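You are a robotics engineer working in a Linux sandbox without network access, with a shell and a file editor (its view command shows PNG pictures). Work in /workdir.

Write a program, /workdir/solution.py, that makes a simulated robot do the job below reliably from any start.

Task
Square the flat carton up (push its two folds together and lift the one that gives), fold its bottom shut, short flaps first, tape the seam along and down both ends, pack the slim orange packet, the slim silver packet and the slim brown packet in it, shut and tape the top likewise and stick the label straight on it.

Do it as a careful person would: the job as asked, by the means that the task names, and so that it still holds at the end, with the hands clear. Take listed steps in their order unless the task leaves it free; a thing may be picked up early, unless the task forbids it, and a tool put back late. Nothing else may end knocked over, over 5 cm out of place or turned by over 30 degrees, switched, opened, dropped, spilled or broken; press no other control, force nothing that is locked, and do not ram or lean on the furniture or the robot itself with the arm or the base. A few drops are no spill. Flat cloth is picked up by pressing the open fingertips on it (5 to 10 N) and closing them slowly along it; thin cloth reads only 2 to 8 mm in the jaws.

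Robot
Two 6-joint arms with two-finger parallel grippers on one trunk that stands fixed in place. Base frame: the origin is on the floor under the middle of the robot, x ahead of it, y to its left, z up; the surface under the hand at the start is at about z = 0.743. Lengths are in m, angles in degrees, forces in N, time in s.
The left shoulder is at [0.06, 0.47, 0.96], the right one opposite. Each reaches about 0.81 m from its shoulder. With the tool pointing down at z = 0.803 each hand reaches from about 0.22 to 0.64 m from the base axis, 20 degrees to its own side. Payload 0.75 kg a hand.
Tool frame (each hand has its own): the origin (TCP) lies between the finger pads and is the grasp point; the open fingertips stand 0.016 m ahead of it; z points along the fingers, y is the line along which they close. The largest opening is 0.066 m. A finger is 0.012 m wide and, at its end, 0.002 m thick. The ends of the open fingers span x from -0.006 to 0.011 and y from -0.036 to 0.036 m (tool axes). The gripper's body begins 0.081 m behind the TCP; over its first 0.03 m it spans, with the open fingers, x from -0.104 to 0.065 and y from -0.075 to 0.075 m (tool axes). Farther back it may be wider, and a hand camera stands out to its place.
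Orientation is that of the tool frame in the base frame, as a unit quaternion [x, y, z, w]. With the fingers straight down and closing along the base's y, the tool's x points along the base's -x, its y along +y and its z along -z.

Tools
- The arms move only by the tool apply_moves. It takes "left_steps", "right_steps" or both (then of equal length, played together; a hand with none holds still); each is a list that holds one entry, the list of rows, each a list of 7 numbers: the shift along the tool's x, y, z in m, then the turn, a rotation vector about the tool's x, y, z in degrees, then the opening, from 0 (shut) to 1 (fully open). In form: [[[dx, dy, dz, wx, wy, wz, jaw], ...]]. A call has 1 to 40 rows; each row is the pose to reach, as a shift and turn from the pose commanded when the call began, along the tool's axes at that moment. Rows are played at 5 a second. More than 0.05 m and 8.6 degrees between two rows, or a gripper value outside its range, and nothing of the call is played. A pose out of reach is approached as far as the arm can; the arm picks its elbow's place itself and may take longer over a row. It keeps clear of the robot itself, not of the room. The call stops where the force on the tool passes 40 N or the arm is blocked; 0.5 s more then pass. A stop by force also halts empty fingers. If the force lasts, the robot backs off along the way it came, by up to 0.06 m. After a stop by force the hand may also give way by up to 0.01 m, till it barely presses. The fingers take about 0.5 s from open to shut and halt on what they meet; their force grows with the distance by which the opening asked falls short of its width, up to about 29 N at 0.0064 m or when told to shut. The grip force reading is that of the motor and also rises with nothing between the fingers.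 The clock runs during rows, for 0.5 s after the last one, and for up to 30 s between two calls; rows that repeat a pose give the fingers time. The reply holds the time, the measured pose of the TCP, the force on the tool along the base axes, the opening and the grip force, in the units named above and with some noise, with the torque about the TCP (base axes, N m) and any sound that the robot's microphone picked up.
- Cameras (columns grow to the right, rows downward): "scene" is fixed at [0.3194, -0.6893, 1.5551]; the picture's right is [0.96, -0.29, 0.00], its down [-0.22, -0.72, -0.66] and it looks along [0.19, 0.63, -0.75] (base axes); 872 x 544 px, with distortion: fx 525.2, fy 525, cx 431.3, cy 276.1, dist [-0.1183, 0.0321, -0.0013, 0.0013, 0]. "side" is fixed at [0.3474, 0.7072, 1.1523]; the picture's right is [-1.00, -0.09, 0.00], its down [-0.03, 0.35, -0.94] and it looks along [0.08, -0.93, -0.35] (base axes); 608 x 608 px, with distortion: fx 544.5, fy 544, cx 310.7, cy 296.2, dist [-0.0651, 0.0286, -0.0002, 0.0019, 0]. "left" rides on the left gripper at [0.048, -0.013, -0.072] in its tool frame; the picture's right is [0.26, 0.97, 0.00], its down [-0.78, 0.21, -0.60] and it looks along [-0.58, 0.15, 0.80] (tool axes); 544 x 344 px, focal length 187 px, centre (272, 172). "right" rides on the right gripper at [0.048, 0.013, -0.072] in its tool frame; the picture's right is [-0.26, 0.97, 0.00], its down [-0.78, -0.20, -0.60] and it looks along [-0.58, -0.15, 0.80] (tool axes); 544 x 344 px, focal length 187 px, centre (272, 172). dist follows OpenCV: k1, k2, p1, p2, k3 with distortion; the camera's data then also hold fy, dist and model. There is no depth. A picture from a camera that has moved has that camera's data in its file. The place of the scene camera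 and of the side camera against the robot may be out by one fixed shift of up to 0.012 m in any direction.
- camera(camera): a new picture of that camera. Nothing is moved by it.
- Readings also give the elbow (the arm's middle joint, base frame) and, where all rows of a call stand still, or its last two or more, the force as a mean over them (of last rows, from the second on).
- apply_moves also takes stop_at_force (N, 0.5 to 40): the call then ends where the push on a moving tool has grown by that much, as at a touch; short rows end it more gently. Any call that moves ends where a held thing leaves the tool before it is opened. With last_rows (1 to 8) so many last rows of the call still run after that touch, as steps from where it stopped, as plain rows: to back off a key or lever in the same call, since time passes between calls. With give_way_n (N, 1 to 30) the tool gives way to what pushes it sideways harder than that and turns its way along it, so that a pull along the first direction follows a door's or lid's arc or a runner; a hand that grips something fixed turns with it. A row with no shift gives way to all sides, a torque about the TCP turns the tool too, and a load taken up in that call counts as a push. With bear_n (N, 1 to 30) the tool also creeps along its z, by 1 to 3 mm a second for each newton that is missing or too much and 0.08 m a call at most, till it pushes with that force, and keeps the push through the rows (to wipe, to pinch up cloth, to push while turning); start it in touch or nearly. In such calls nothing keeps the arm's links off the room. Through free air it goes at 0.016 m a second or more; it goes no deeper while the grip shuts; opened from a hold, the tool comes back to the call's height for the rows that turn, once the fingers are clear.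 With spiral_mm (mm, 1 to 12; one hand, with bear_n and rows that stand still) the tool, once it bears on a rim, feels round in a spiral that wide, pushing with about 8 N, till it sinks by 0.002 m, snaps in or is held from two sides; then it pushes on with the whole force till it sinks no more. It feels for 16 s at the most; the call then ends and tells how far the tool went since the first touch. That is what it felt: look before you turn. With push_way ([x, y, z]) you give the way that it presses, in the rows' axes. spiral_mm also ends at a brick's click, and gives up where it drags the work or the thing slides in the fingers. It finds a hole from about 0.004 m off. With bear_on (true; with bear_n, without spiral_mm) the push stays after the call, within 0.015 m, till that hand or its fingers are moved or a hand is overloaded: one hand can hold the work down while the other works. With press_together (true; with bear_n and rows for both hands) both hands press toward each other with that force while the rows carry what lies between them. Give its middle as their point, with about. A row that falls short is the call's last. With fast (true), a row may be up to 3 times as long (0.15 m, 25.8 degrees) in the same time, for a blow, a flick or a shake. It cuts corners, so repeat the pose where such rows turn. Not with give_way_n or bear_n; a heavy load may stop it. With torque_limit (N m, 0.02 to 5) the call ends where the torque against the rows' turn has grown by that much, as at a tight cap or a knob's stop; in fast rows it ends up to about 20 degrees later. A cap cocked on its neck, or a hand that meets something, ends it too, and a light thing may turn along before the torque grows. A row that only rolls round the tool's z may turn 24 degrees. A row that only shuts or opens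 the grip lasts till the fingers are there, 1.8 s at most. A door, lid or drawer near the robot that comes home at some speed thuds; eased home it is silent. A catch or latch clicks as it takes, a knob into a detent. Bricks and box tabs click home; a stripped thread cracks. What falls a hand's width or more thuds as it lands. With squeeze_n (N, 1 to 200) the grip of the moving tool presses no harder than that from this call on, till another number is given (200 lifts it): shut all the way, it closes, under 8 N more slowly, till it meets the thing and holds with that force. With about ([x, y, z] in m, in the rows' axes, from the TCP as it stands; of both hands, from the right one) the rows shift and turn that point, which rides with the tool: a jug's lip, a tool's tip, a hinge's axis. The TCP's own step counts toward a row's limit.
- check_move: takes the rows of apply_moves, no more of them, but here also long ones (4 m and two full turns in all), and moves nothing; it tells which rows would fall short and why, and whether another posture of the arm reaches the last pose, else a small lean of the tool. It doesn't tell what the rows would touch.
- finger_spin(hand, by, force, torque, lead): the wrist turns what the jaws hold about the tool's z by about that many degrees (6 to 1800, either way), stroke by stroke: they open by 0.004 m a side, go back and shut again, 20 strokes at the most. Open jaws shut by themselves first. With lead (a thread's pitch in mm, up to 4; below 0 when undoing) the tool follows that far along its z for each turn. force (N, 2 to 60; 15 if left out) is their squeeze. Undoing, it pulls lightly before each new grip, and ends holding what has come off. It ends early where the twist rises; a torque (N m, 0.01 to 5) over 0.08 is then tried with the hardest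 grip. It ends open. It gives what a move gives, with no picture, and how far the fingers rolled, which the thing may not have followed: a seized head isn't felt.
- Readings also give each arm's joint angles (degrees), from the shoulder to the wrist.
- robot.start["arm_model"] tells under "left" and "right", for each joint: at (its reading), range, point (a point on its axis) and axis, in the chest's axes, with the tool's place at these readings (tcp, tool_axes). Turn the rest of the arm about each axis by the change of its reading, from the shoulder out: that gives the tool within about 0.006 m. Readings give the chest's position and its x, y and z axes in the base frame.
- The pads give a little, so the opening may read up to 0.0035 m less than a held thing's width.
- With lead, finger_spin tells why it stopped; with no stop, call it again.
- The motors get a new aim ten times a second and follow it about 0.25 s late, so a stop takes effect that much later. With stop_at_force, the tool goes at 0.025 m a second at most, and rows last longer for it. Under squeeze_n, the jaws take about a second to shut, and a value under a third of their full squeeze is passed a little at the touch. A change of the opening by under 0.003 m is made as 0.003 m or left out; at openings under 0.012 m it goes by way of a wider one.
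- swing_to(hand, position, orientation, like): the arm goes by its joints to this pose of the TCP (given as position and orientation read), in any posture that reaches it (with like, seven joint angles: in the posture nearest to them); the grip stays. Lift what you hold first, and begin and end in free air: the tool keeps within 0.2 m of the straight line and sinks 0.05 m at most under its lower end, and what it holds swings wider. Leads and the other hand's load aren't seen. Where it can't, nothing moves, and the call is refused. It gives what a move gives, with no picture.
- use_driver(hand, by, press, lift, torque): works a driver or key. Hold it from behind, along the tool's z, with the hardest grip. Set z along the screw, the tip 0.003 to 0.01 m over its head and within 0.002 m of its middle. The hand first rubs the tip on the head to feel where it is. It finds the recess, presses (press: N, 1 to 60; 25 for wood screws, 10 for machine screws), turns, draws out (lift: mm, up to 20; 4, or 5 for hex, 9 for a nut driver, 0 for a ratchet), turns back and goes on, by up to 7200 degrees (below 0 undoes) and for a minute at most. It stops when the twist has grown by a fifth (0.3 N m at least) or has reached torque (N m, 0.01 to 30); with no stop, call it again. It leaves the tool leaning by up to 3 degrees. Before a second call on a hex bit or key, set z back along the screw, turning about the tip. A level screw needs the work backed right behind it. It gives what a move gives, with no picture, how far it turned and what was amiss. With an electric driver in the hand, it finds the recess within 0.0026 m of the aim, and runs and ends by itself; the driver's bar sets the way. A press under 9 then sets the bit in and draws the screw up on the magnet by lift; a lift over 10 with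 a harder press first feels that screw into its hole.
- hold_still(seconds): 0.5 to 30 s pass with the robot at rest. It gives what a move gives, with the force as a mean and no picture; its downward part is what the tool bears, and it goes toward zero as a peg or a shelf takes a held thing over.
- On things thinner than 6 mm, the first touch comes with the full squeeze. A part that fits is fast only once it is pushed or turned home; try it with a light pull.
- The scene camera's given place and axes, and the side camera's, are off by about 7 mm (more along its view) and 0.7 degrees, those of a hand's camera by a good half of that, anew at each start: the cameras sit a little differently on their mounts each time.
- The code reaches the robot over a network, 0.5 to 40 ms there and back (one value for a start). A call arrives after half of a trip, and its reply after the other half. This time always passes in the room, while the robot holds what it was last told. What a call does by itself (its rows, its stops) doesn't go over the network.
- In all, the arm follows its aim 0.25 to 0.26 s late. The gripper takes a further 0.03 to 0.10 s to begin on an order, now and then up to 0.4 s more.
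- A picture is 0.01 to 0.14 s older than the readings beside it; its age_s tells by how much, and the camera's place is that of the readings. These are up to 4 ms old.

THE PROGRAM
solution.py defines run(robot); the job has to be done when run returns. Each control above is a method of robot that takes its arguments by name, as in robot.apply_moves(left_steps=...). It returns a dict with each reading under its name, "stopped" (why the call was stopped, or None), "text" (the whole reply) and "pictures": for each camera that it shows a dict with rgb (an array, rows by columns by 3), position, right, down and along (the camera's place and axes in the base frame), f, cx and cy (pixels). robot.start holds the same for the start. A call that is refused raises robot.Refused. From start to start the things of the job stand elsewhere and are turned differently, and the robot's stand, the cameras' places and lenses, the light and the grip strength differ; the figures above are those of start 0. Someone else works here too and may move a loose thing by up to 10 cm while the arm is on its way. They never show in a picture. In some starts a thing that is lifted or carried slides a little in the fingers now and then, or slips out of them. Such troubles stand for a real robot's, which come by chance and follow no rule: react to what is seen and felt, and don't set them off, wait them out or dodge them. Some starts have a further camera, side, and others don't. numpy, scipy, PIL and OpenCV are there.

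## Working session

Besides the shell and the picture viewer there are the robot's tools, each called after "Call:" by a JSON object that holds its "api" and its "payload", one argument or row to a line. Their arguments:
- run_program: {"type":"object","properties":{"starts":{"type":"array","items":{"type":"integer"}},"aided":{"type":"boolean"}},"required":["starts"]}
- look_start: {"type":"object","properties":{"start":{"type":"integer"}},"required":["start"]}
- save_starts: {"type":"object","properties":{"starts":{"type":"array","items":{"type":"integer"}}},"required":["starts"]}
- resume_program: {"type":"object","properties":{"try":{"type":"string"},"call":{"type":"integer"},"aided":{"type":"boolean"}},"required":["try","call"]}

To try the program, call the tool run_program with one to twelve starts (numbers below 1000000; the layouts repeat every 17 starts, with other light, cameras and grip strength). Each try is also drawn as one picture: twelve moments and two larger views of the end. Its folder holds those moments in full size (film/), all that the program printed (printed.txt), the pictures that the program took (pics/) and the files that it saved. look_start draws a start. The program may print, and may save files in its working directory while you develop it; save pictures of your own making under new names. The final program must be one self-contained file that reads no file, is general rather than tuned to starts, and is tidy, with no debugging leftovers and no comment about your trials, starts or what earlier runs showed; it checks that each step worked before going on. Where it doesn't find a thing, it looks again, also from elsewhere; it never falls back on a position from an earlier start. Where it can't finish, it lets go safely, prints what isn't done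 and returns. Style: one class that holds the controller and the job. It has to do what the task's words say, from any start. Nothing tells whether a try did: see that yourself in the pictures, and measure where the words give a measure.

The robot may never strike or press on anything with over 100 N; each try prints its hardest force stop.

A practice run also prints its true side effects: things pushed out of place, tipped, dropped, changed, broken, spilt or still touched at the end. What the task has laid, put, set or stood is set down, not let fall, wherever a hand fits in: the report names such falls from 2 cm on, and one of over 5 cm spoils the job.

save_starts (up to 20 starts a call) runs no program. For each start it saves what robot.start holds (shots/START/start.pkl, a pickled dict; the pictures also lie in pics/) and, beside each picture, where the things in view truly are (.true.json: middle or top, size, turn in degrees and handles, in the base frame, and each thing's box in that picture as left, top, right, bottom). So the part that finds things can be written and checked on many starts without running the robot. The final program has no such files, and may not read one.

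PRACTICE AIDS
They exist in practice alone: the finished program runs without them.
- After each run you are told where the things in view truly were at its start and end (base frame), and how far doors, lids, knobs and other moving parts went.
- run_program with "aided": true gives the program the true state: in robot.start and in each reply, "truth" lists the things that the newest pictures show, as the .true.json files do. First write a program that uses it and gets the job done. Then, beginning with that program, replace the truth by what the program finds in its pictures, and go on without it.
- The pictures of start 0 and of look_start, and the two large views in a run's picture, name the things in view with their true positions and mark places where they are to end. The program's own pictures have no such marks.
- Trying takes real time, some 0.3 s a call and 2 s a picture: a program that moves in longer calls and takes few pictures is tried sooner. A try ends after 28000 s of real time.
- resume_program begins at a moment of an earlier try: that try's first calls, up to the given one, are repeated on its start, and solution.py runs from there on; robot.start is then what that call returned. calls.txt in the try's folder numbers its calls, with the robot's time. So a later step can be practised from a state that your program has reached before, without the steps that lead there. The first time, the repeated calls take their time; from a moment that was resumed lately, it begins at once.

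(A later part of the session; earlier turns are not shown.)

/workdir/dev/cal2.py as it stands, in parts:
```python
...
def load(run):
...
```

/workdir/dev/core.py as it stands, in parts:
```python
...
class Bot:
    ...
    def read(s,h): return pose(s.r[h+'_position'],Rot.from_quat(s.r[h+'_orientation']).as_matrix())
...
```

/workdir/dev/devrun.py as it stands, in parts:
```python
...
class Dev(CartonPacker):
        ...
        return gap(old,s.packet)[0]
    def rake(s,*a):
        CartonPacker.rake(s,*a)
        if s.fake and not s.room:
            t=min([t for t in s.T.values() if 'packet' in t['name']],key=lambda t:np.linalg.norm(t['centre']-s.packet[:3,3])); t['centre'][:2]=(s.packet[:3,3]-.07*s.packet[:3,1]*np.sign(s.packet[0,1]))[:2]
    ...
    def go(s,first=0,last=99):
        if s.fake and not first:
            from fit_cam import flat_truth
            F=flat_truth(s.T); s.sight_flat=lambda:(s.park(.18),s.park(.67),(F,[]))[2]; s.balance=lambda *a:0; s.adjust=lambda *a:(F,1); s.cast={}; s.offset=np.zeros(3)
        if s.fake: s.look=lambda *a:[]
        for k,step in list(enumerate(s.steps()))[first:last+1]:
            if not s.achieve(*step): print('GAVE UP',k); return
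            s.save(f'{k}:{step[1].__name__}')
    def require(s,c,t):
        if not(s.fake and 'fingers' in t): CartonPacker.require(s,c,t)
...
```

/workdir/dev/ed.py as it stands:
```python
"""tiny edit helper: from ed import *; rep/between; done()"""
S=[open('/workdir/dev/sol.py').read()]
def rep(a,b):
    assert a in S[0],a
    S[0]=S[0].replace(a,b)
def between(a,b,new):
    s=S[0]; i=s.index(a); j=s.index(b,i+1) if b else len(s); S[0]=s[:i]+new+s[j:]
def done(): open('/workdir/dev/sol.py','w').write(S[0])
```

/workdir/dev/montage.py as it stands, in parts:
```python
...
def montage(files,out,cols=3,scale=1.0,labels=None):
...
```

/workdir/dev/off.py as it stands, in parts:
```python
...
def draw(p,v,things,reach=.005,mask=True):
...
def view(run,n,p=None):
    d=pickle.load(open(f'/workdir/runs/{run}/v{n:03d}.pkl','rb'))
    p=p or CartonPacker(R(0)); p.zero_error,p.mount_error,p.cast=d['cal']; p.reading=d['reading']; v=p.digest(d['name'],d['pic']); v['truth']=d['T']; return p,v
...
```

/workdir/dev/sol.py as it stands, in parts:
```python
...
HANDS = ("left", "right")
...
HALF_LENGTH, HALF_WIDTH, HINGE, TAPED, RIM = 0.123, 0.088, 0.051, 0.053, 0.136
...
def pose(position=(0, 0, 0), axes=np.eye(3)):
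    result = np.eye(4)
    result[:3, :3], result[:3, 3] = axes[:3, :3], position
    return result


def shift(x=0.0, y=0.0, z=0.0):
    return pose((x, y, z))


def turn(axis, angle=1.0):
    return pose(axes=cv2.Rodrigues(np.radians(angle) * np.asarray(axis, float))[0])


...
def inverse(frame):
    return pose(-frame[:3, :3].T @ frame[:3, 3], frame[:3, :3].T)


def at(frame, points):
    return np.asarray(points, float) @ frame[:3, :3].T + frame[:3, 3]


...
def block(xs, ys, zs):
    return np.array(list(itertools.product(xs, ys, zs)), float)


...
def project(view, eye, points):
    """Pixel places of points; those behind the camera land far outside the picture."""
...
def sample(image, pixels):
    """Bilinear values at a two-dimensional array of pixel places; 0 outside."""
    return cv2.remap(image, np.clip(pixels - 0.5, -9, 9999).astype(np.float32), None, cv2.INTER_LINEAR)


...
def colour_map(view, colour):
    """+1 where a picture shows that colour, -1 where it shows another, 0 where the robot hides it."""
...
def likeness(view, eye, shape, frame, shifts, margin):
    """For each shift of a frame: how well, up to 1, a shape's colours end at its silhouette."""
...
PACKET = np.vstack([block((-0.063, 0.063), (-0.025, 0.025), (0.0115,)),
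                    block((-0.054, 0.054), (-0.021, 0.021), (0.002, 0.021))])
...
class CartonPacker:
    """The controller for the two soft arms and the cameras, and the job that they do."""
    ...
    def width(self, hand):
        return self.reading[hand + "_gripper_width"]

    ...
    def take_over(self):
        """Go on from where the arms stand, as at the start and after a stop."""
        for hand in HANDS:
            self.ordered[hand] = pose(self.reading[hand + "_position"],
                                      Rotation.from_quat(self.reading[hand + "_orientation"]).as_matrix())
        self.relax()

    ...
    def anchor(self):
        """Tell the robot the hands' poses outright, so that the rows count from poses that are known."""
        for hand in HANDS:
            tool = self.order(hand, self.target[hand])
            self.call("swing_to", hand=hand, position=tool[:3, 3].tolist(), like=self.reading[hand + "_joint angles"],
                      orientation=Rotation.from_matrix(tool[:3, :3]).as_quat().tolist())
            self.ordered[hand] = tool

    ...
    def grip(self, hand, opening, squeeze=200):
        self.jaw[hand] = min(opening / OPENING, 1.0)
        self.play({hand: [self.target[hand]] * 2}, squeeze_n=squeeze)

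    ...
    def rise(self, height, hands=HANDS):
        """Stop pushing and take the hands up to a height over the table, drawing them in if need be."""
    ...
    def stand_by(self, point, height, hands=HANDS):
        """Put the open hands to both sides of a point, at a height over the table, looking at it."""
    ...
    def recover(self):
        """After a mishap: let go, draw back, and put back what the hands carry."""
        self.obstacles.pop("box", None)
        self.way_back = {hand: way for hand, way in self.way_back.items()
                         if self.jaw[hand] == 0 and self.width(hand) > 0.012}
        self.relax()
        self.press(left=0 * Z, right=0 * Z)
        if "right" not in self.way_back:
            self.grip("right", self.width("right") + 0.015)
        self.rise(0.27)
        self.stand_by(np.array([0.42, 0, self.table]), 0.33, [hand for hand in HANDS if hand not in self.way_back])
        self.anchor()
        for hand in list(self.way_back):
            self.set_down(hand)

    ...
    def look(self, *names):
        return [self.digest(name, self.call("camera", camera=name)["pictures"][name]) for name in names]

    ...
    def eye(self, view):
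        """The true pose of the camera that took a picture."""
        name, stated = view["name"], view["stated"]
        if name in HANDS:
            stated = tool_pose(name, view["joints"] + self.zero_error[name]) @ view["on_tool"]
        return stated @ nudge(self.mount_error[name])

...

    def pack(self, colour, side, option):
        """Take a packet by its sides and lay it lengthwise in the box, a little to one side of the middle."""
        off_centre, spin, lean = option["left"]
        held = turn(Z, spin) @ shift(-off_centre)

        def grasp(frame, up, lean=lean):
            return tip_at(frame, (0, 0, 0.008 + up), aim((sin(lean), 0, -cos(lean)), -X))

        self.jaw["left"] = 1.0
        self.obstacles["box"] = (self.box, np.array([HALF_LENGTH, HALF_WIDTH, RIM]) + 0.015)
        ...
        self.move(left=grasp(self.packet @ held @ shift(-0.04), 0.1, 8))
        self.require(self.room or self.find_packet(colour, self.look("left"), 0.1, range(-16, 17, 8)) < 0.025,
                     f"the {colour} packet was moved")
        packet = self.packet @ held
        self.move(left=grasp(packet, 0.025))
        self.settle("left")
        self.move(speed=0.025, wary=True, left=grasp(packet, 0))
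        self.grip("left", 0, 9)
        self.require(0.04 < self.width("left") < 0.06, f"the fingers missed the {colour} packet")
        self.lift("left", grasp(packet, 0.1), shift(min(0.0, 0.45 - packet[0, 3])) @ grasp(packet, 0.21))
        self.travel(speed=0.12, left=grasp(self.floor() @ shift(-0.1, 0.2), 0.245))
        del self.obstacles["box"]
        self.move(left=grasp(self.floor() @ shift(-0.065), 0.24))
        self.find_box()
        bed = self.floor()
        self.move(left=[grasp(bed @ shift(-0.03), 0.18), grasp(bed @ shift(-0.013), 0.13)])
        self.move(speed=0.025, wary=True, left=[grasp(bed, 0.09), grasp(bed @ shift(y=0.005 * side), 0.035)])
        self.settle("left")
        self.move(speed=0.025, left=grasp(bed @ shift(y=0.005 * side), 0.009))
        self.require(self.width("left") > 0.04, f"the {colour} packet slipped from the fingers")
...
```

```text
truly, at the start (base frame, m): flat carton middle [0.399, -0.061, 0.744], turned -88.0 degrees; slim orange packet middle [0.342, 0.23, 0.753], turned 66.0 degrees; flat carton inside top [0.354, -0.063, 0.83], turned -88.0 degrees; slim silver packet middle [0.445, 0.169, 0.753], turned -99.0 degrees; slim brown packet middle [0.531, 0.174, 0.753], turned -94.0 degrees; label middle [0.645, 0.224, 0.817], turned -106.0 degrees; flat carton left bottom flap middle [0.308, -0.03, 0.75], turned to 0.0 degrees (shut 90.0, open 0.0); flat carton front bottom flap middle [0.305, -0.065, 0.744], turned to 0.0 degrees (shut 90.0, open 0.0); flat carton left wall middle [0.398, -0.026, 0.75], turned to 2.0 degrees (shut 90.0, open 0.0); flat carton left top flap middle [0.487, -0.023, 0.75], turned to 0.0 degrees (shut 90.0, open 0.0); flat carton back bottom flap middle [0.312, -0.235, 0.753], turned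 to 0.0 degrees (shut 90.0, open 0.0); flat carton front top flap middle [0.493, -0.058, 0.744], turned to 0.0 degrees (shut 90.0, open 0.0); flat carton back wall middle [0.405, -0.231, 0.753], turned to 178.0 degrees (shut 90.0, open 0.0); flat carton right bottom flap middle [0.317, -0.27, 0.747], turned to -0.0 degrees (shut 90.0, open 0.0); flat carton right wall middle [0.407, -0.266, 0.747], turned to 2.0 degrees (shut 90.0, open 0.0); flat carton back top flap middle [0.499, -0.227, 0.753], turned to 0.0 degrees (shut 90.0, open 0.0)
truly, at the end (base frame, m): flat carton middle [0.399, -0.061, 0.744], turned -88.0 degrees; slim orange packet middle [0.343, 0.229, 0.753], turned 67.0 degrees; flat carton inside top [0.354, -0.063, 0.83], turned -88.0 degrees; slim silver packet middle [0.446, 0.166, 0.753], turned -99.0 degrees; slim brown packet middle [0.531, 0.174, 0.753], turned -94.0 degrees; label middle [0.645, 0.224, 0.817], turned -106.0 degrees; flat carton back bottom flap middle [0.312, -0.235, 0.753], turned to 0.0 degrees (shut 90.0, open 0.0); flat carton back wall middle [0.405, -0.231, 0.753], turned to 178.0 degrees (shut 90.0, open 0.0); flat carton right bottom flap middle [0.317, -0.27, 0.747], turned to -0.0 degrees (shut 90.0, open 0.0); flat carton right wall middle [0.407, -0.266, 0.747], turned to 2.0 degrees (shut 90.0, open 0.0); flat carton back top flap middle [0.499, -0.227, 0.753], turned to 0.0 degrees (shut 90.0, open 0.0); flat carton right top flap middle [0.497, -0.263, 0.747], turned to -0.0 degrees (shut 90.0, open 0.0); red tape gun middle [0.487, -0.447, 0.771], turned 22.0 degrees; flat carton front bottom flap middle [0.305, -0.065, 0.744], turned to 0.0 degrees (shut 90.0, open 0.0); flat carton left bottom flap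 middle [0.308, -0.03, 0.75], turned to 0.0 degrees (shut 90.0, open 0.0); flat carton left wall middle [0.398, -0.026, 0.75], turned to 2.0 degrees (shut 90.0, open 0.0)
truly, parts that move: flat carton left bottom flap turns from 90 (shut) to 0 (open) degrees: 0 at the start, 0 to 0 on the way, 0 at the end; flat carton front bottom flap turns from 90 (shut) to 0 (open) degrees: 0 at the start, 0 to 0 on the way, 0 at the end; flat carton left wall turns from 90 (shut) to 0 (open) degrees: 2 at the start, 2 to 2 on the way, 2 at the end; flat carton left top flap turns from 90 (shut) to 0 (open) degrees: 0 at the start, 0 to 0 on the way, 0 at the end; flat carton back bottom flap turns from 90 (shut) to 0 (open) degrees: 0 at the start, 0 to 0 on the way, 0 at the end; flat carton front top flap turns from 90 (shut) to 0 (open) degrees: 0 at the start, 0 to 0 on the way, 0 at the end; flat carton back wall turns from 90 (shut) to 0 (open) degrees: 178 at the start, 178 to 178 on the way, 178 at the end; flat carton right bottom flap turns from 90 (shut) to 0 (open) degrees: -0 at the start, -0 to -0 on the way, -0 at the end

start 114: the program ran to its end; ended at 209 s after 147 calls; force stops 0; side effects: none; picture: runs/110_start114/film.png
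truly, at the start (base frame, m): flat carton middle [0.34, 0.001, 0.736], turned -61.0 degrees; slim orange packet middle [0.266, 0.249, 0.746], turned -81.0 degrees; flat carton inside top [0.301, -0.021, 0.823], turned -61.0 degrees; slim silver packet middle [0.345, 0.26, 0.746], turned -82.0 degrees; slim brown packet middle [0.44, 0.254, 0.746], turned -91.0 degrees; label middle [0.539, 0.266, 0.81], turned -93.0 degrees; flat carton left wall middle [0.323, 0.032, 0.743], turned to 2.0 degrees (shut 90.0, open 0.0); flat carton left bottom flap middle [0.244, -0.012, 0.743], turned to 0.0 degrees (shut 90.0, open 0.0); flat carton front bottom flap middle [0.258, -0.045, 0.736], turned to 0.0 degrees (shut 90.0, open 0.0); flat carton left top flap middle [0.401, 0.076, 0.743], turned to 0.0 degrees (shut 90.0, open 0.0); flat carton front top flap middle [0.422, 0.047, 0.736], turned to 0.0 degrees (shut 90.0, open 0.0); flat carton back wall middle [0.423, -0.147, 0.746], turned to 178.0 degrees (shut 90.0, open 0.0); flat carton back bottom flap middle [0.341, -0.193, 0.746], turned to 0.0 degrees (shut 90.0, open 0.0); flat carton back top flap middle [0.505, -0.101, 0.746], turned to 0.0 degrees (shut 90.0, open 0.0); flat carton right wall middle [0.44, -0.178, 0.739], turned to 2.0 degrees (shut 90.0, open 0.0); flat carton right bottom flap middle [0.361, -0.222, 0.739], turned to -0.0 degrees (shut 90.0, open 0.0)
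truly, at the end (base frame, m): flat carton middle [0.34, 0.001, 0.736], turned -61.0 degrees; slim orange packet middle [0.268, 0.25, 0.746], turned -80.0 degrees; flat carton inside top [0.301, -0.021, 0.823], turned -61.0 degrees; slim silver packet middle [0.345, 0.26, 0.746], turned -82.0 degrees; slim brown packet middle [0.44, 0.254, 0.746], turned -91.0 degrees; label middle [0.539, 0.266, 0.81], turned -93.0 degrees; flat carton back bottom flap middle [0.341, -0.193, 0.746], turned to 0.0 degrees (shut 90.0, open 0.0); flat carton right bottom flap middle [0.361, -0.222, 0.739], turned to -0.0 degrees (shut 90.0, open 0.0); flat carton back wall middle [0.423, -0.147, 0.746], turned to 178.0 degrees (shut 90.0, open 0.0); flat carton right wall middle [0.44, -0.178, 0.739], turned to 2.0 degrees (shut 90.0, open 0.0); label feeder middle [0.565, 0.265, 0.772], turned -93.0 degrees; flat carton left top flap middle [0.401, 0.076, 0.743], turned to 0.0 degrees (shut 90.0, open 0.0); flat carton right top flap middle [0.518, -0.134, 0.739], turned to -0.0 degrees (shut 90.0, open 0.0); flat carton back top flap middle [0.505, -0.101, 0.746], turned to 0.0 degrees (shut 90.0, open 0.0); flat carton left wall middle [0.323, 0.032, 0.743], turned to 2.0 degrees (shut 90.0, open 0.0); flat carton front top flap middle [0.422, 0.047, 0.736], turned to 0.0 degrees (shut 90.0, open 0.0)
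truly, parts that move: flat carton left wall turns from 90 (shut) to 0 (open) degrees: 2 at the start, 2 to 2 on the way, 2 at the end; flat carton left bottom flap turns from 90 (shut) to 0 (open) degrees: 0 at the start, 0 to 0 on the way, 0 at the end; flat carton front bottom flap turns from 90 (shut) to 0 (open) degrees: 0 at the start, 0 to 0 on the way, 0 at the end; flat carton left top flap turns from 90 (shut) to 0 (open) degrees: 0 at the start, 0 to 0 on the way, 0 at the end; flat carton front top flap turns from 90 (shut) to 0 (open) degrees: 0 at the start, 0 to 0 on the way, 0 at the end; flat carton back wall turns from 90 (shut) to 0 (open) degrees: 178 at the start, 178 to 178 on the way, 178 at the end; flat carton back bottom flap turns from 90 (shut) to 0 (open) degrees: 0 at the start, 0 to 0 on the way, 0 at the end; flat carton back top flap turns from 90 (shut) to 0 (open) degrees: 0 at the start, 0 to 0 on the way, 0 at the end

start 115: the program ran to its end; ended at 251 s after 181 calls; force stops 0; side effects: none; picture: runs/110_start115/film.png
truly, at the start (base frame, m): flat carton middle [0.467, -0.079, 0.732], turned -74.0 degrees; slim orange packet middle [0.31, 0.198, 0.742], turned -93.0 degrees; flat carton inside top [0.424, -0.091, 0.819], turned -74.0 degrees; slim silver packet middle [0.403, 0.145, 0.742], turned -92.0 degrees; slim brown packet middle [0.494, 0.213, 0.742], turned -88.0 degrees; label middle [0.63, 0.18, 0.806], turned -56.0 degrees; flat carton left bottom flap middle [0.371, -0.069, 0.739], turned to 0.0 degrees (shut 90.0, open 0.0); flat carton front bottom flap middle [0.377, -0.104, 0.732], turned to 0.0 degrees (shut 90.0, open 0.0); flat carton left wall middle [0.458, -0.045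, 0.739], turned to 2.0 degrees (shut 90.0, open 0.0); flat carton back bottom flap middle [0.422, -0.268, 0.742], turned to 0.0 degrees (shut 90.0, open 0.0); flat carton left top flap middle [0.544, -0.021, 0.739], turned to 0.0 degrees (shut 90.0, open 0.0); flat carton front top flap middle [0.557, -0.054, 0.732], turned to 0.0 degrees (shut 90.0, open 0.0); flat carton right bottom flap middle [0.435, -0.301, 0.735], turned to -0.0 degrees (shut 90.0, open 0.0); flat carton back wall middle [0.512, -0.243, 0.742], turned to 178.0 degrees (shut 90.0, open 0.0); flat carton right wall middle [0.522, -0.277, 0.735], turned to 2.0 degrees (shut 90.0, open 0.0)
truly, at the end (base frame, m): flat carton middle [0.467, -0.079, 0.732], turned -74.0 degrees; slim orange packet middle [0.307, 0.2, 0.742], turned -92.0 degrees; flat carton inside top [0.424, -0.091, 0.819], turned -74.0 degrees; slim silver packet middle [0.404, 0.144, 0.742], turned -93.0 degrees; slim brown packet middle [0.494, 0.213, 0.742], turned -88.0 degrees; label middle [0.63, 0.18, 0.806], turned -56.0 degrees; flat carton back bottom flap middle [0.422, -0.268, 0.742], turned to 0.0 degrees (shut 90.0, open 0.0); flat carton right bottom flap middle [0.435, -0.301, 0.735], turned to -0.0 degrees (shut 90.0, open 0.0); flat carton back wall middle [0.512, -0.243, 0.742], turned to 178.0 degrees (shut 90.0, open 0.0); flat carton front bottom flap middle [0.377, -0.104, 0.732], turned to 0.0 degrees (shut 90.0, open 0.0); flat carton right wall middle [0.522, -0.277, 0.735], turned to 2.0 degrees (shut 90.0, open 0.0); flat carton left bottom flap middle [0.371, -0.069, 0.739], turned to 0.0 degrees (shut 90.0, open 0.0); flat carton left wall middle [0.458, -0.045, 0.739], turned to 2.0 degrees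 (shut 90.0, open 0.0); red tape gun middle [0.527, -0.461, 0.76], turned 20.0 degrees; flat carton back top flap middle [0.603, -0.218, 0.742], turned to 0.0 degrees (shut 90.0, open 0.0); flat carton right top flap middle [0.609, -0.252, 0.735], turned to -0.0 degrees (shut 90.0, open 0.0)
truly, parts that move: flat carton left bottom flap turns from 90 (shut) to 0 (open) degrees: 0 at the start, 0 to 0 on the way, 0 at the end; flat carton front bottom flap turns from 90 (shut) to 0 (open) degrees: 0 at the start, 0 to 0 on the way, 0 at the end; flat carton left wall turns from 90 (shut) to 0 (open) degrees: 2 at the start, 2 to 2 on the way, 2 at the end; flat carton back bottom flap turns from 90 (shut) to 0 (open) degrees: 0 at the start, 0 to 0 on the way, 0 at the end; flat carton left top flap turns from 90 (shut) to 0 (open) degrees: 0 at the start, 0 to 0 on the way, 0 at the end; flat carton front top flap turns from 90 (shut) to 0 (open) degrees: 0 at the start, 0 to 0 on the way, 0 at the end; flat carton right bottom flap turns from 90 (shut) to 0 (open) degrees: -0 at the start, -0 to -0 on the way, -0 at the end; flat carton back wall turns from 90 (shut) to 0 (open) degrees: 178 at the start, 178 to 178 on the way, 178 at the end

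start 117: the program ran to its end; ended at 284 s after 215 calls; force stops 0; side effects: none; picture: runs/110_start117/film.png
truly, at the start (base frame, m): flat carton middle [0.436, -0.034, 0.749], turned -89.0 degrees; slim orange packet middle [0.339, 0.336, 0.758], turned 85.0 degrees; flat carton inside top [0.392, -0.034, 0.835], turned -89.0 degrees; slim silver packet middle [0.407, 0.246, 0.758], turned -99.0 degrees; slim brown packet middle [0.504, 0.266, 0.758], turned -106.0 degrees; label middle [0.631, 0.202, 0.822], turned -108.0 degrees; flat carton left bottom flap middle [0.346, 0.0, 0.756], turned to 0.0 degrees (shut 90.0, open 0.0); flat carton front bottom flap middle [0.343, -0.035, 0.749], turned to 0.0 degrees (shut 90.0, open 0.0); flat carton left wall middle [0.436, 0.001, 0.756], turned to 2.0 degrees (shut 90.0, open 0.0); flat carton left top flap middle [0.526, 0.002, 0.756], turned to 0.0 degrees (shut 90.0, open 0.0); flat carton front top flap middle [0.53, -0.033, 0.749], turned to 0.0 degrees (shut 90.0, open 0.0); flat carton back bottom flap middle [0.345, -0.205, 0.759], turned to 0.0 degrees (shut 90.0, open 0.0); flat carton back wall middle [0.438, -0.204, 0.759], turned to 178.0 degrees (shut 90.0, open 0.0); flat carton right bottom flap middle [0.349, -0.24, 0.752], turned to -0.0 degrees (shut 90.0, open 0.0); flat carton right wall middle [0.439, -0.239, 0.752], turned to 2.0 degrees (shut 90.0, open 0.0); flat carton back top flap middle [0.532, -0.203, 0.759], turned to 0.0 degrees (shut 90.0, open 0.0)
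truly, at the end (base frame, m): flat carton middle [0.436, -0.034, 0.749], turned -89.0 degrees; slim orange packet middle [0.337, 0.336, 0.758], turned 86.0 degrees; flat carton inside top [0.392, -0.034, 0.835], turned -89.0 degrees; slim silver packet middle [0.408, 0.245, 0.758], turned -101.0 degrees; slim brown packet middle [0.504, 0.266, 0.758], turned -105.0 degrees; label middle [0.631, 0.202, 0.822], turned -108.0 degrees; label feeder middle [0.656, 0.194, 0.784], turned -108.0 degrees; block holder middle [0.368, -0.709, 0.757], turned -5.0 degrees; printing block middle [0.232, -0.817, 0.77], turned -89.0 degrees; printing block middle [0.32, -0.825, 0.77], turned -104.0 degrees; flat carton left top flap middle [0.526, 0.002, 0.756], turned to 0.0 degrees (shut 90.0, open 0.0); flat carton left wall middle [0.436, 0.001, 0.756], turned to 2.0 degrees (shut 90.0, open 0.0); printing block middle [0.407, -0.833, 0.77], turned -92.0 degrees; flat carton left bottom flap middle [0.346, 0.0, 0.756], turned to 0.0 degrees (shut 90.0, open 0.0); flat carton front top flap middle [0.53, -0.033, 0.749], turned to 0.0 degrees (shut 90.0, open 0.0); flat carton front bottom flap middle [0.343, -0.035, 0.749], turned to 0.0 degrees (shut 90.0, open 0.0)
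truly, parts that move: flat carton left bottom flap turns from 90 (shut) to 0 (open) degrees: 0 at the start, 0 to 0 on the way, 0 at the end; flat carton front bottom flap turns from 90 (shut) to 0 (open) degrees: 0 at the start, 0 to 0 on the way, 0 at the end; flat carton left wall turns from 90 (shut) to 0 (open) degrees: 2 at the start, 2 to 2 on the way, 2 at the end; flat carton left top flap turns from 90 (shut) to 0 (open) degrees: 0 at the start, 0 to 0 on the way, 0 at the end; flat carton front top flap turns from 90 (shut) to 0 (open) degrees: 0 at the start, 0 to 0 on the way, 0 at the end; flat carton back bottom flap turns from 90 (shut) to 0 (open) degrees: 0 at the start, 0 to 0 on the way, 0 at the end; flat carton back wall turns from 90 (shut) to 0 (open) degrees: 178 at the start, 178 to 178 on the way, 178 at the end; flat carton right bottom flap turns from 90 (shut) to 0 (open) degrees: -0 at the start, -0 to -0 on the way, -0 at the end

start 118: the program ran to its end; ended at 394 s after 253 calls; force stops 0; side effects: none; picture: runs/110_start118/film.png
truly, at the start (base frame, m): flat carton middle [0.492, -0.123, 0.734], turned -95.0 degrees; slim orange packet middle [0.395, 0.132, 0.744], turned -93.0 degrees; flat carton inside top [0.448, -0.119, 0.821], turned -95.0 degrees; slim silver packet middle [0.48, 0.124, 0.744], turned -95.0 degrees; slim brown packet middle [0.563, 0.218, 0.744], turned 84.0 degrees; label middle [0.655, 0.123, 0.807], turned -95.0 degrees; flat carton left bottom flap middle [0.406, -0.08, 0.741], turned to 0.0 degrees (shut 90.0, open 0.0); flat carton front bottom flap middle [0.399, -0.115, 0.734], turned to 0.0 degrees (shut 90.0, open 0.0); flat carton left wall middle [0.496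, -0.088, 0.741], turned to 2.0 degrees (shut 90.0, open 0.0); flat carton back bottom flap middle [0.384, -0.284, 0.744], turned to 0.0 degrees (shut 90.0, open 0.0); label feeder middle [0.681, 0.121, 0.77], turned -95.0 degrees; flat carton right bottom flap middle [0.385, -0.319, 0.737], turned to -0.0 degrees (shut 90.0, open 0.0); flat carton back wall middle [0.477, -0.292, 0.744], turned to 178.0 degrees (shut 90.0, open 0.0); flat carton left top flap middle [0.585, -0.096, 0.741], turned to 0.0 degrees (shut 90.0, open 0.0); flat carton front top flap middle [0.586, -0.131, 0.734], turned to 0.0 degrees (shut 90.0, open 0.0); flat carton right wall middle [0.474, -0.327, 0.737], turned to 2.0 degrees (shut 90.0, open 0.0)
truly, at the end (base frame, m): flat carton middle [0.492, -0.123, 0.734], turned -95.0 degrees; slim orange packet middle [0.397, 0.133, 0.744], turned -92.0 degrees; flat carton inside top [0.448, -0.119, 0.821], turned -95.0 degrees; slim silver packet middle [0.482, 0.122, 0.744], turned -95.0 degrees; slim brown packet middle [0.563, 0.218, 0.744], turned 84.0 degrees; label middle [0.655, 0.123, 0.807], turned -95.0 degrees; flat carton back bottom flap middle [0.384, -0.284, 0.744], turned to 0.0 degrees (shut 90.0, open 0.0); flat carton right bottom flap middle [0.385, -0.319, 0.737], turned to -0.0 degrees (shut 90.0, open 0.0); flat carton back wall middle [0.477, -0.292, 0.744], turned to 178.0 degrees (shut 90.0, open 0.0); flat carton right wall middle [0.474, -0.327, 0.737], turned to 2.0 degrees (shut 90.0, open 0.0); flat carton front bottom flap middle [0.399, -0.115, 0.734], turned to 0.0 degrees (shut 90.0, open 0.0); flat carton left bottom flap middle [0.406, -0.08, 0.741], turned to 0.0 degrees (shut 90.0, open 0.0);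 flat carton back top flap middle [0.571, -0.301, 0.744], turned to 0.0 degrees (shut 90.0, open 0.0); flat carton left wall middle [0.496, -0.088, 0.741], turned to 2.0 degrees (shut 90.0, open 0.0); flat carton right top flap middle [0.564, -0.335, 0.737], turned to -0.0 degrees (shut 90.0, open 0.0); flat carton front top flap middle [0.586, -0.131, 0.734], turned to 0.0 degrees (shut 90.0, open 0.0)
truly, parts that move: flat carton left bottom flap turns from 90 (shut) to 0 (open) degrees: 0 at the start, 0 to 0 on the way, 0 at the end; flat carton front bottom flap turns from 90 (shut) to 0 (open) degrees: 0 at the start, 0 to 0 on the way, 0 at the end; flat carton left wall turns from 90 (shut) to 0 (open) degrees: 2 at the start, 2 to 2 on the way, 2 at the end; flat carton back bottom flap turns from 90 (shut) to 0 (open) degrees: 0 at the start, 0 to 0 on the way, 0 at the end; flat carton right bottom flap turns from 90 (shut) to 0 (open) degrees: -0 at the start, -0 to -0 on the way, -0 at the end; flat carton back wall turns from 90 (shut) to 0 (open) degrees: 178 at the start, 178 to 178 on the way, 178 at the end; flat carton left top flap turns from 90 (shut) to 0 (open) degrees: 0 at the start, 0 to 0 on the way, 0 at the end; flat carton front top flap turns from 90 (shut) to 0 (open) degrees: 0 at the start, 0 to 0 on the way, 0 at the end

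start 97: the program ran to its end; ended at 249 s after 177 calls; force stops 0; side effects: none; picture: runs/110_start97/film.png
truly, at the start (base frame, m): flat carton middle [0.34, 0.001, 0.736], turned -61.0 degrees; slim orange packet middle [0.266, 0.249, 0.746], turned -81.0 degrees; flat carton inside top [0.301, -0.021, 0.823], turned -61.0 degrees; slim silver packet middle [0.345, 0.26, 0.746], turned -82.0 degrees; slim brown packet middle [0.44, 0.254, 0.746], turned -91.0 degrees; label middle [0.539, 0.266, 0.81], turned -93.0 degrees; flat carton left wall middle [0.323, 0.032, 0.743], turned to 2.0 degrees (shut 90.0, open 0.0); flat carton left top flap middle [0.401, 0.076, 0.743], turned to 0.0 degrees (shut 90.0, open 0.0); flat carton left bottom flap middle [0.244, -0.012, 0.743], turned to 0.0 degrees (shut 90.0, open 0.0); flat carton front top flap middle [0.422, 0.047, 0.736], turned to 0.0 degrees (shut 90.0, open 0.0); flat carton front bottom flap middle [0.258, -0.045, 0.736], turned to 0.0 degrees (shut 90.0, open 0.0); flat carton back wall middle [0.423, -0.147, 0.746], turned to 178.0 degrees (shut 90.0, open 0.0); flat carton back top flap middle [0.505, -0.101, 0.746], turned to 0.0 degrees (shut 90.0, open 0.0); flat carton back bottom flap middle [0.341, -0.193, 0.746], turned to 0.0 degrees (shut 90.0, open 0.0); flat carton right wall middle [0.44, -0.178, 0.739], turned to 2.0 degrees (shut 90.0, open 0.0); flat carton right top flap middle [0.518, -0.134, 0.739], turned to -0.0 degrees (shut 90.0, open 0.0)
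truly, at the end (base frame, m): flat carton middle [0.34, 0.001, 0.736], turned -61.0 degrees; slim orange packet middle [0.267, 0.25, 0.746], turned -82.0 degrees; flat carton inside top [0.301, -0.021, 0.823], turned -61.0 degrees; slim silver packet middle [0.34, 0.319, 0.746], turned -84.0 degrees; slim brown packet middle [0.44, 0.254, 0.746], turned -91.0 degrees; label middle [0.539, 0.266, 0.81], turned -93.0 degrees; flat carton back bottom flap middle [0.341, -0.193, 0.746], turned to 0.0 degrees (shut 90.0, open 0.0); flat carton right bottom flap middle [0.361, -0.222, 0.739], turned to -0.0 degrees (shut 90.0, open 0.0); flat carton back wall middle [0.423, -0.147, 0.746], turned to 178.0 degrees (shut 90.0, open 0.0); flat carton right wall middle [0.44, -0.178, 0.739], turned to 2.0 degrees (shut 90.0, open 0.0); label feeder middle [0.565, 0.265, 0.772], turned -93.0 degrees; flat carton left top flap middle [0.401, 0.076, 0.743], turned to 0.0 degrees (shut 90.0, open 0.0); flat carton right top flap middle [0.518, -0.134, 0.739], turned to -0.0 degrees (shut 90.0, open 0.0); flat carton back top flap middle [0.505, -0.101, 0.746], turned to 0.0 degrees (shut 90.0, open 0.0); flat carton left wall middle [0.323, 0.032, 0.743], turned to 2.0 degrees (shut 90.0, open 0.0); flat carton front top flap middle [0.422, 0.047, 0.736], turned to 0.0 degrees (shut 90.0, open 0.0)
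truly, parts that move: flat carton left wall turns from 90 (shut) to 0 (open) degrees: 2 at the start, 2 to 2 on the way, 2 at the end; flat carton left top flap turns from 90 (shut) to 0 (open) degrees: 0 at the start, 0 to 0 on the way, 0 at the end; flat carton left bottom flap turns from 90 (shut) to 0 (open) degrees: 0 at the start, 0 to 0 on the way, 0 at the end; flat carton front top flap turns from 90 (shut) to 0 (open) degrees: 0 at the start, 0 to 0 on the way, 0 at the end; flat carton front bottom flap turns from 90 (shut) to 0 (open) degrees: 0 at the start, 0 to 0 on the way, 0 at the end; flat carton back wall turns from 90 (shut) to 0 (open) degrees: 178 at the start, 178 to 178 on the way, 178 at the end; flat carton back top flap turns from 90 (shut) to 0 (open) degrees: 0 at the start, 0 to 0 on the way, 0 at the end; flat carton back bottom flap turns from 90 (shut) to 0 (open) degrees: 0 at the start, 0 to 0 on the way, 0 at the end
```

```bash
cd /workdir; cat > dev/probe_ev.py <<'E'
from off import *
import re
ims=[]
for d in sorted(glob.glob('/workdir/runs/110_start*')):
    run=d.split('/')[-1]; line=run[-3:]+' '
    st=pickle.load(open(sorted(glob.glob(d+'/state_*.pkl'))[0],'rb'))
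    for l in open(d+'/out.txt'):
        if not l.startswith('PROBE'): continue
        _,c,n,off,spin,lean,w=l.split(); n=int(n)
        if not .04<float(w)<.06: continue
        P0,P=pickle.load(open(f'{d}/probe_{n}.pkl','rb'))
        p,v=view(run,n); _,v2=view(run,n+1)
        true=at(inverse(P),np.add(v['truth'][f'slim {c} packet']['centre'],st['offset']))[0]
        xs=np.arange(-.08,.081,.004); out=[]
        for vs in([v],[v,v2]):
            sc=np.mean([likeness(u,p.eye(u),[(PACKET,c)],P,np.outer(xs,P[:3,0]),.006) for u in vs],axis=0)
            out.append(((xs[sc.argmax()]-true)*1000,sc.max()))
        line+=f'| {c[0]}{true*1000:.0f}: {out[0][0]:.0f} {out[0][1]:.1f} {out[1][0]:.0f} '
        if abs(out[0][0])>15: ims.append(draw(p,v,[([(PACKET,c)],P@shift(true))],0,False))
    print(line)
if ims: montage(ims[:12],'/workdir/v/m.png',4,.7)
E
dev/py probe_ev.py
```

```text
107 | o-5: 9 0.6 1 | o26: -6 0.6 -2 | o54: -10 0.5 -10 | o-53: 13 0.6 1 | s4: 16 0.3 -8 | s34: -2 0.2 -2 | s63: 5 0.2 1 | s-45: 13 0.5 13 | b3: -23 0.7 -3 | b34: -46 0.4 -2 | b62: -74 0.3 -10 | b-46: 10 0.6 6 
108 | o-6: 6 0.9 6 | o24: -4 0.7 -4 | o52: -8 1.0 8 | o-56: 8 0.6 8 | s3: 17 0.6 -3 | s33: 3 0.7 -1 | s61: 7 0.9 -1 | s-47: 11 0.4 3 
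109 | o3: 1 1.0 1 | o33: -5 0.8 -5 | o62: -10 0.9 -14 | o-46: 2 0.6 2 | s-3: -5 0.8 -5 | s28: 0 0.4 0 | s56: 8 0.2 8 | s-53: 13 0.3 9 
110 | o-5: 9 1.0 1 | o25: -5 1.0 3 | o53: -5 1.0 3 | o-54: 2 0.4 6 | s37: 7 0.9 -5 | s67: 5 1.0 -11 | s-14: 14 0.8 -10 | b3: -3 0.9 5 | b34: -38 0.5 -6 | b61: -69 0.2 3 | b-47: 15 0.6 15 
111 | o3: -7 0.8 -3 | o33: -53 0.4 -5 | o61: -81 0.2 -81 | o-47: 7 0.5 7 | s1: -13 0.3 -13 | s31: 5 0.4 5 | s59: 5 0.2 1 | s-48: 8 0.3 4 
112 | s-1: -3 0.5 -3 | s30: -2 0.7 -2 | s58: 10 0.8 10 | s-49: 1 0.4 1 
113 | o-1: 1 0.6 1 | o29: -9 1.0 -1 | o57: -9 0.6 3 | o-51: 3 0.6 3 | s4: -4 0.7 -4 | s34: 6 0.9 2 | s63: 9 1.0 1 | s-45: 17 0.5 5 
114 | o1: -13 0.7 -13 | o32: -52 0.5 -4 | o60: -72 0.3 -0 | o-48: 8 0.6 -0 
115 | o-4: -24 0.6 -4 | o25: -49 0.4 -5 | o52: -12 0.1 -12 | o-56: 12 0.6 0 | s-5: -3 0.3 -3 | s26: 2 0.6 14 | s55: 13 0.7 17 | s-54: 14 0.3 6 
117 | o-0: -24 0.7 0 | o29: -53 0.5 -5 | o59: -91 -0.0 -27 | o-50: 10 0.5 2 | s-2: 2 0.4 2 | s28: -4 0.6 -4 | s56: 4 0.6 4 | s-52: 4 0.1 0 | b-5: -47 0.3 -47 | b26: -54 0.5 -6 | b53: -73 0.2 -9 | b-55: 3 0.4 3 
118 | o-1: 1 1.0 1 | o29: -9 0.5 -5 | o57: -73 0.2 -5 | o-52: 12 0.6 4 | s3: 17 0.6 -7 | s34: 26 0.7 -6 | s63: 9 1.0 -3 | s-45: 17 0.5 1 
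t97 | o2: -18 0.8 -2 | o33: -61 0.4 -5 | o61: -85 0.2 3 | o-47: 11 0.6 -1 | s-63: 7 0.2 7 | s-34: 10 0.3 10 | s-6: 22 0.4 2 
```

View /workdir/v/m.png

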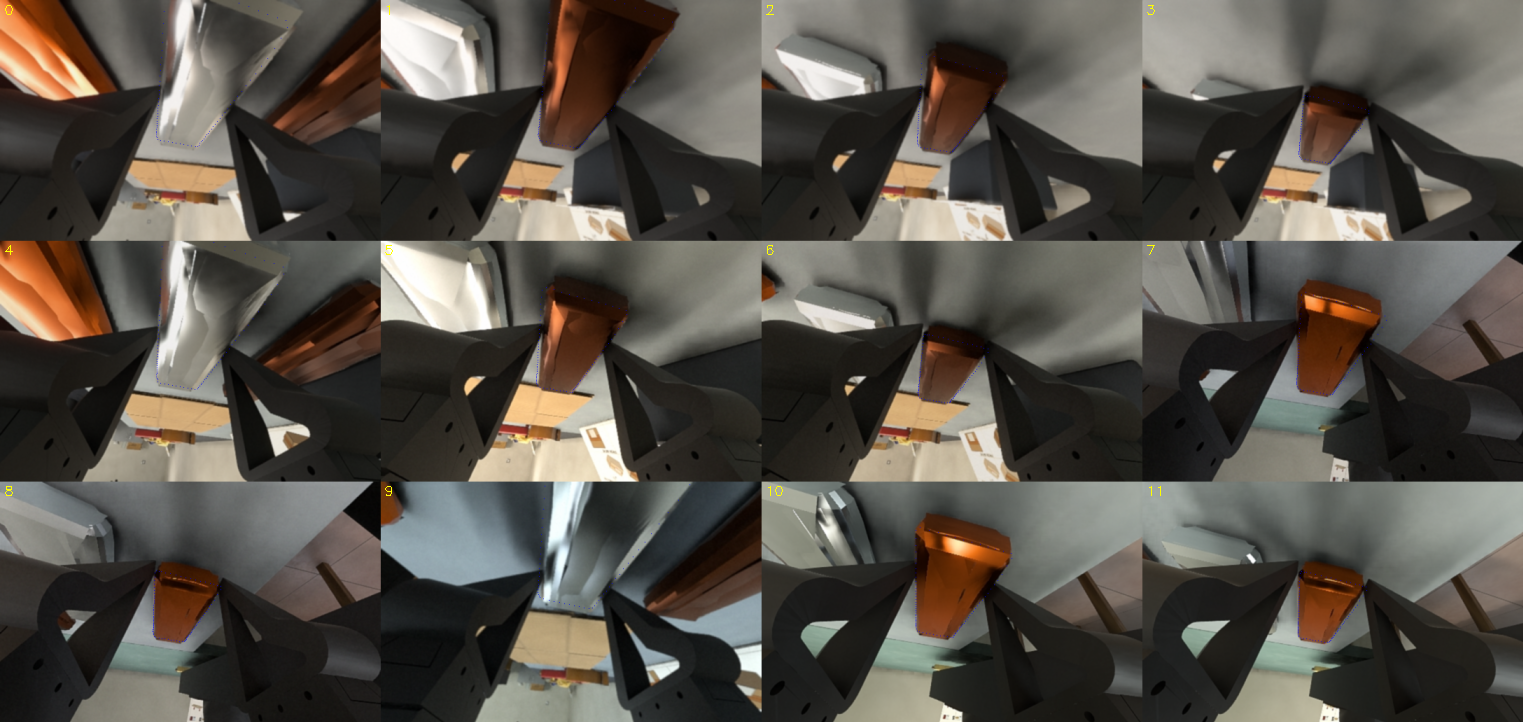

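```bash
cd /workdir; cat > /tmp/a.py <<'E'
from off import *
ims=[]
for run,c,k in(('110_start107','brown',1),('110_start111','orange',1),('110_start117','brown',0),('110_start117','orange',2)):
    n=[int(l.split()[2]) for l in open(f'/workdir/runs/{run}/out.txt') if l.startswith('PROBE '+c)][k]
    p,v=view(run,n); m=colour_map(v,c); ims+= [v['rgb'][:,:,::-1].astype(np.uint8),cv2.cvtColor(((m+1)*127).astype(np.uint8),cv2.COLOR_GRAY2BGR)]
    print(run,c,[(v['rgb'][y,262].round(0),v['tint'][y,262].round(2)) for y in(90,130,170,200)])
montage(ims,'/workdir/v/m.png',4,.6)
E
dev/py /tmp/a.py
```

```text
110_start107 brown [(array([22.,  7.,  1.], dtype=float32), array([0.69, 0.44])), (array([69., 31., 13.], dtype=float32), array([0.65, 0.59])), (array([91., 50., 31.], dtype=float32), array([0.52, 0.36])), (array([103.,  68.,  52.], dtype=float32), array([0.36, 0.2 ]))]
110_start111 orange [(array([114.,  47.,   4.], dtype=float32), array([0.83, 1.56])), (array([80., 33.,  4.], dtype=float32), array([0.79, 1.22])), (array([91., 39.,  7.], dtype=float32), array([0.76, 1.13])), (array([106.,  50.,  23.], dtype=float32), array([0.69, 0.63]))]
110_start117 brown [(array([34., 14.,  4.], dtype=float32), array([0.64, 0.55])), (array([54., 26., 11.], dtype=float32), array([0.6 , 0.55])), (array([63., 36., 22.], dtype=float32), array([0.49, 0.34])), (array([66., 44., 34.], dtype=float32), array([0.35, 0.17]))]
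110_start117 orange [(array([39., 39., 35.], dtype=float32), array([-0.01,  0.07])), (array([49., 19.,  1.], dtype=float32), array([0.74, 1.06])), (array([137.,  59.,  15.], dtype=float32), array([0.78, 1.05])), (array([139.,  64.,  26.], dtype=float32), array([0.71, 0.71]))]
```

View /workdir/v/m.png

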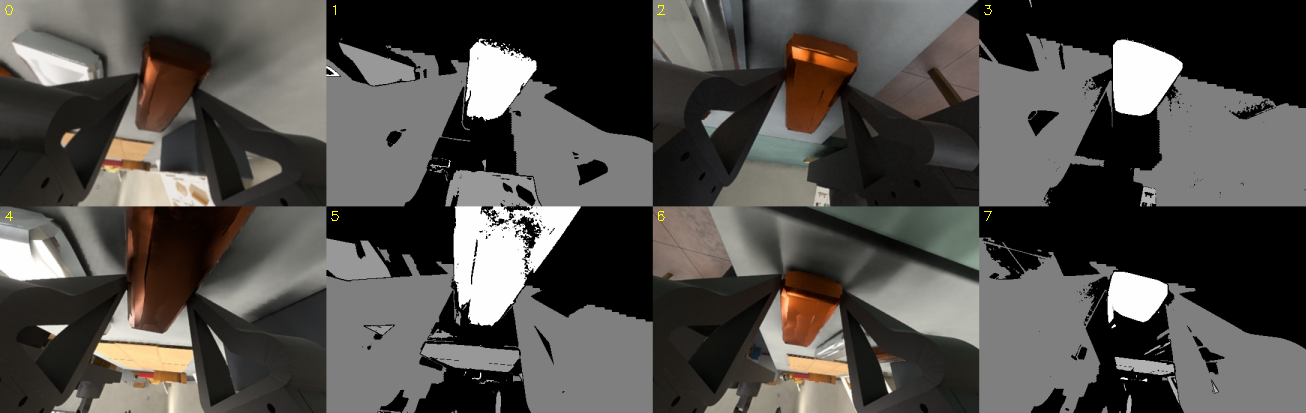

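```bash
cd /workdir; cat > /tmp/a.py <<'E'
from off import *
R={}
for d in sorted(glob.glob('/workdir/runs/110_start*')):
    run=d.split('/')[-1]
    st=pickle.load(open(sorted(glob.glob(d+'/state_*.pkl'))[0],'rb'))
    for l in open(d+'/out.txt'):
        if not l.startswith('PROBE'): continue
        _,c,n,off,spin,lean,w=l.split(); n=int(n)
        if not .04<float(w)<.06: continue
        P0,P=pickle.load(open(f'{d}/probe_{n}.pkl','rb'))
        import off as O; p,v=O.view(run,n)
        true=at(inverse(P),np.add(v['truth'][f'slim {c} packet']['centre'],st['offset']))[0]
        ys=np.linspace(-.02,.02,9)
        pts=[block(np.linspace(-.03,-.018,4),ys,(.012,)),block(np.linspace(.018,.03,4),ys,(.018,))]
        a=(sample(colour_map(v,c),project(v,p.eye(v),at(P,pts)))>0).mean(axis=1)
        R.setdefault(c,[]).append((round(true*1000),*np.round(a*10).astype(int).tolist()))
for c in R: print(c,' '.join('%d:%d/%d'%x for x in sorted(R[c])))
E
dev/py /tmp/a.py
```

```text
orange -56:10/0 -56:10/0 -54:10/0 -53:10/0 -52:10/0 -51:10/1 -50:10/0 -48:10/2 -47:9/3 -47:10/2 -46:10/7 -6:10/10 -5:10/9 -5:10/10 -4:10/7 -1:10/5 -1:10/10 0:10/9 1:10/9 2:10/9 3:10/9 3:10/9 24:10/9 25:10/8 25:10/10 26:10/9 29:10/9 29:10/9 29:10/10 32:10/8 33:10/9 33:10/9 33:10/10 52:2/8 52:2/10 53:2/9 54:2/9 57:1/9 57:1/9 59:1/7 60:0/9 61:0/8 61:0/9 62:0/10
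silver -63:8/0 -54:8/0 -53:8/0 -52:9/0 -49:9/2 -48:9/2 -47:9/2 -45:8/4 -45:9/3 -45:9/5 -34:9/8 -14:7/9 -6:7/9 -5:8/9 -3:9/6 -2:6/8 -1:8/9 1:9/10 3:8/10 3:9/9 4:7/10 4:8/5 26:9/9 28:8/3 28:8/9 30:9/9 31:8/7 33:6/10 34:3/10 34:5/9 34:6/5 37:4/10 55:0/8 56:0/6 56:1/4 58:0/8 59:0/9 61:1/10 63:0/5 63:0/9 63:0/10 67:1/10
brown -55:9/0 -47:10/4 -46:10/2 -5:9/6 3:10/9 3:10/9 26:10/8 34:9/10 34:10/9 53:4/8 61:0/9 62:0/8
```

```bash
cd /workdir/dev; cat > e_tmp.py <<'E'
from ed import *
rep('''        if "right" not in self.way_back:
            self.grip("right", self.width("right") + 0.015)
        self.rise(0.27)
        self.stand_by(np.array([0.42, 0, self.table]), 0.33, [hand for hand in HANDS if hand not in self.way_back])
''','''        free = [hand for hand in HANDS if hand not in self.way_back]
        for hand in free:
            self.grip(hand, self.width(hand) + 0.015)
        self.rise(0.27)
        self.stand_by(np.array([0.42, 0, self.table]), 0.33, free)
''')
rep('''    def pack(self, colour, side, option):
''','''    def holds_middle(self, colour, frame):
        """Whether a packet shows both before and behind the left fingers, which have shut on it at a frame."""
        if self.room:
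            return True
        view, = self.look("left")
        patches = [block(np.linspace(0.018, 0.03, 4) * end, np.linspace(-0.02, 0.02, 9), (0.015 + 0.003 * end,))
                   for end in (-1, 1)]
        shown = sample(colour_map(view, colour), project(view, self.eye(view), at(frame, patches))) > 0
        return shown.mean(axis=1).min() > 0.3

    def pack(self, colour, side, option):
''')
rep('''f"the fingers missed the {colour} packet")
''','''f"the fingers missed the {colour} packet")
        doubt = f"the fingers may have the {colour} packet by its end only"
        self.require(self.trouble == doubt or self.holds_middle(colour, packet), doubt)
''')
done()
E
./py e_tmp.py; python - <<'E'
import re
s=open('/workdir/dev/devrun.py').read()
s=s.replace("    def rake(s,*a):","    def holds_middle(s,*a):\n        if s.fake or s.room: return True\n        r=CartonPacker.holds_middle(s,*a); print('  middle',s.n,r); return r\n    def rake(s,*a):")
open('/workdir/dev/devrun.py','w').write(s)
E
cat scan14.py | head -40
```

```text
from off import *
p=CartonPacker(R(14)); p.table=.732; p.room=None
n=np.array([.759,.651])
def prep(B,h):
    p.box=B@shift(z=h); p.room=dict(left=1.,right=1.); p.target={k:np.array([50,14,85,0,82,50.]) for k in HANDS}
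    p.stand_by(p.box[:3,3],h+RIM+.05); p.room=None
def R_(step,opts,*a):
    c,r=p.rehearse(step,opts,*a); return '%5.1f'%max(r,-9)
class W(CartonPacker):
    def tape(s,o):
        s.target['left']=s.solve('left',s.seam_tip('left',.035,.003,0,35,1)); s.hold=s.gun_hold(0,0,50,0); s.tape_seam(o)
p.__class__=W
print('x y yaw edge | short long tape lead | short long tape pack shove+ shove- label')
for x,y in eval(sys.argv[1]):
  for yaw in eval(sys.argv[2]):
    B=pose((x,y,p.table),turn(Z,yaw)); p.spot=B; out=[]
    for h in (RIM,TAPED):
        prep(B,h); out+=[R_(p.fold_short_flaps,(0,5,10,-5,15,20)),R_(p.fold_long_flaps,(0,10,-10,20,30)),R_(p.tape,(12,16,20,24))]
        if h==RIM: out+=[R_(p.place_box,FLAP_GRIPS),'|']
    p.packet=pose((.36,.33,p.table),turn(Z,-50)); p.label=pose((.439,.469,.806),turn(Z,40))
    out+=[R_(p.pack,PACKET_GRIPS[:12],'orange',1),R_(p.place_box,FLAP_GRIPS)]; p.packet=p.floor(); out+=[R_(p.shove,(0,180),1),R_(p.shove,(0,180),-1),R_(p.stick_label,(20,25,30))]
    print(x,y,yaw,'%.3f |'%(n@(x,y)-.3075),*out,flush=True)
```

Call:
{"api": "look_start", "payload": {
  "start": 116
}}

```text
time_s: 0.0
left_position: [0.3496, 0.4601, 1.0077]
left_orientation: [0.0, 1.0, 0.001, -0.009]
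left_wrist_force: [0.0, 0.9, -0.2]
left_ft_torque: [-0.01, 0.01, 0.0]
left_gripper_width: 0.066
left_gripper_force: 0.1
left_joint angles: [2.0, -11.3, 0.0, 112.6, 0.0, 79.9, 1.9]
left_elbow: [0.0592, 0.4699, 1.2659]
right_position: [0.2854, 0.0338, 0.9721]
right_orientation: [-0.004, 1.0, -0.011, -0.005]
right_wrist_force: [-0.2, 0.1, 0.3]
right_ft_torque: [-0.01, 0.01, 0.01]
right_gripper_width: 0.066
right_gripper_force: 0.1
right_joint angles: [65.9, 47.6, 0.0, 32.1, 0.0, 101.8, 65.4]
right_elbow: [0.1671, -0.2311, 1.1179]
chest position: [-0.0, -0.0002, 0.9598]
chest axes: [[1.0, 0.0004, 0.0], [-0.0004, 1.0, 0.0], [0.0, 0.0, 1.0]]
pictures: runs/111_start116/pics/000_scene.png, runs/111_start116/pics/000_right.png, runs/111_start116/pics/000_left.png, runs/111_start116/pics/000_side.png
```

View /workdir/runs/111_start116/pics/000_scene.png

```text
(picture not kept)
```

View /workdir/runs/108_start116/film.png

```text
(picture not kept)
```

```bash
cd /workdir; cat > dev/exp.py <<'E'
from devrun import *
def run(robot):
    cal='110_start109'
    ck=int([l for l in open(f'/workdir/runs/{cal}/out.txt') if l.startswith('CK')][-1].split()[1])
    s=Dev(robot,(cal,ck)); s.take_over(); s.anchor()
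    s.spot=pose((s.spot[0,3],-0.078,s.table),turn(Z,-25)); s.box=s.spot@shift(z=TAPED); s.go(10,11)
E
```

```text
(no output)
```

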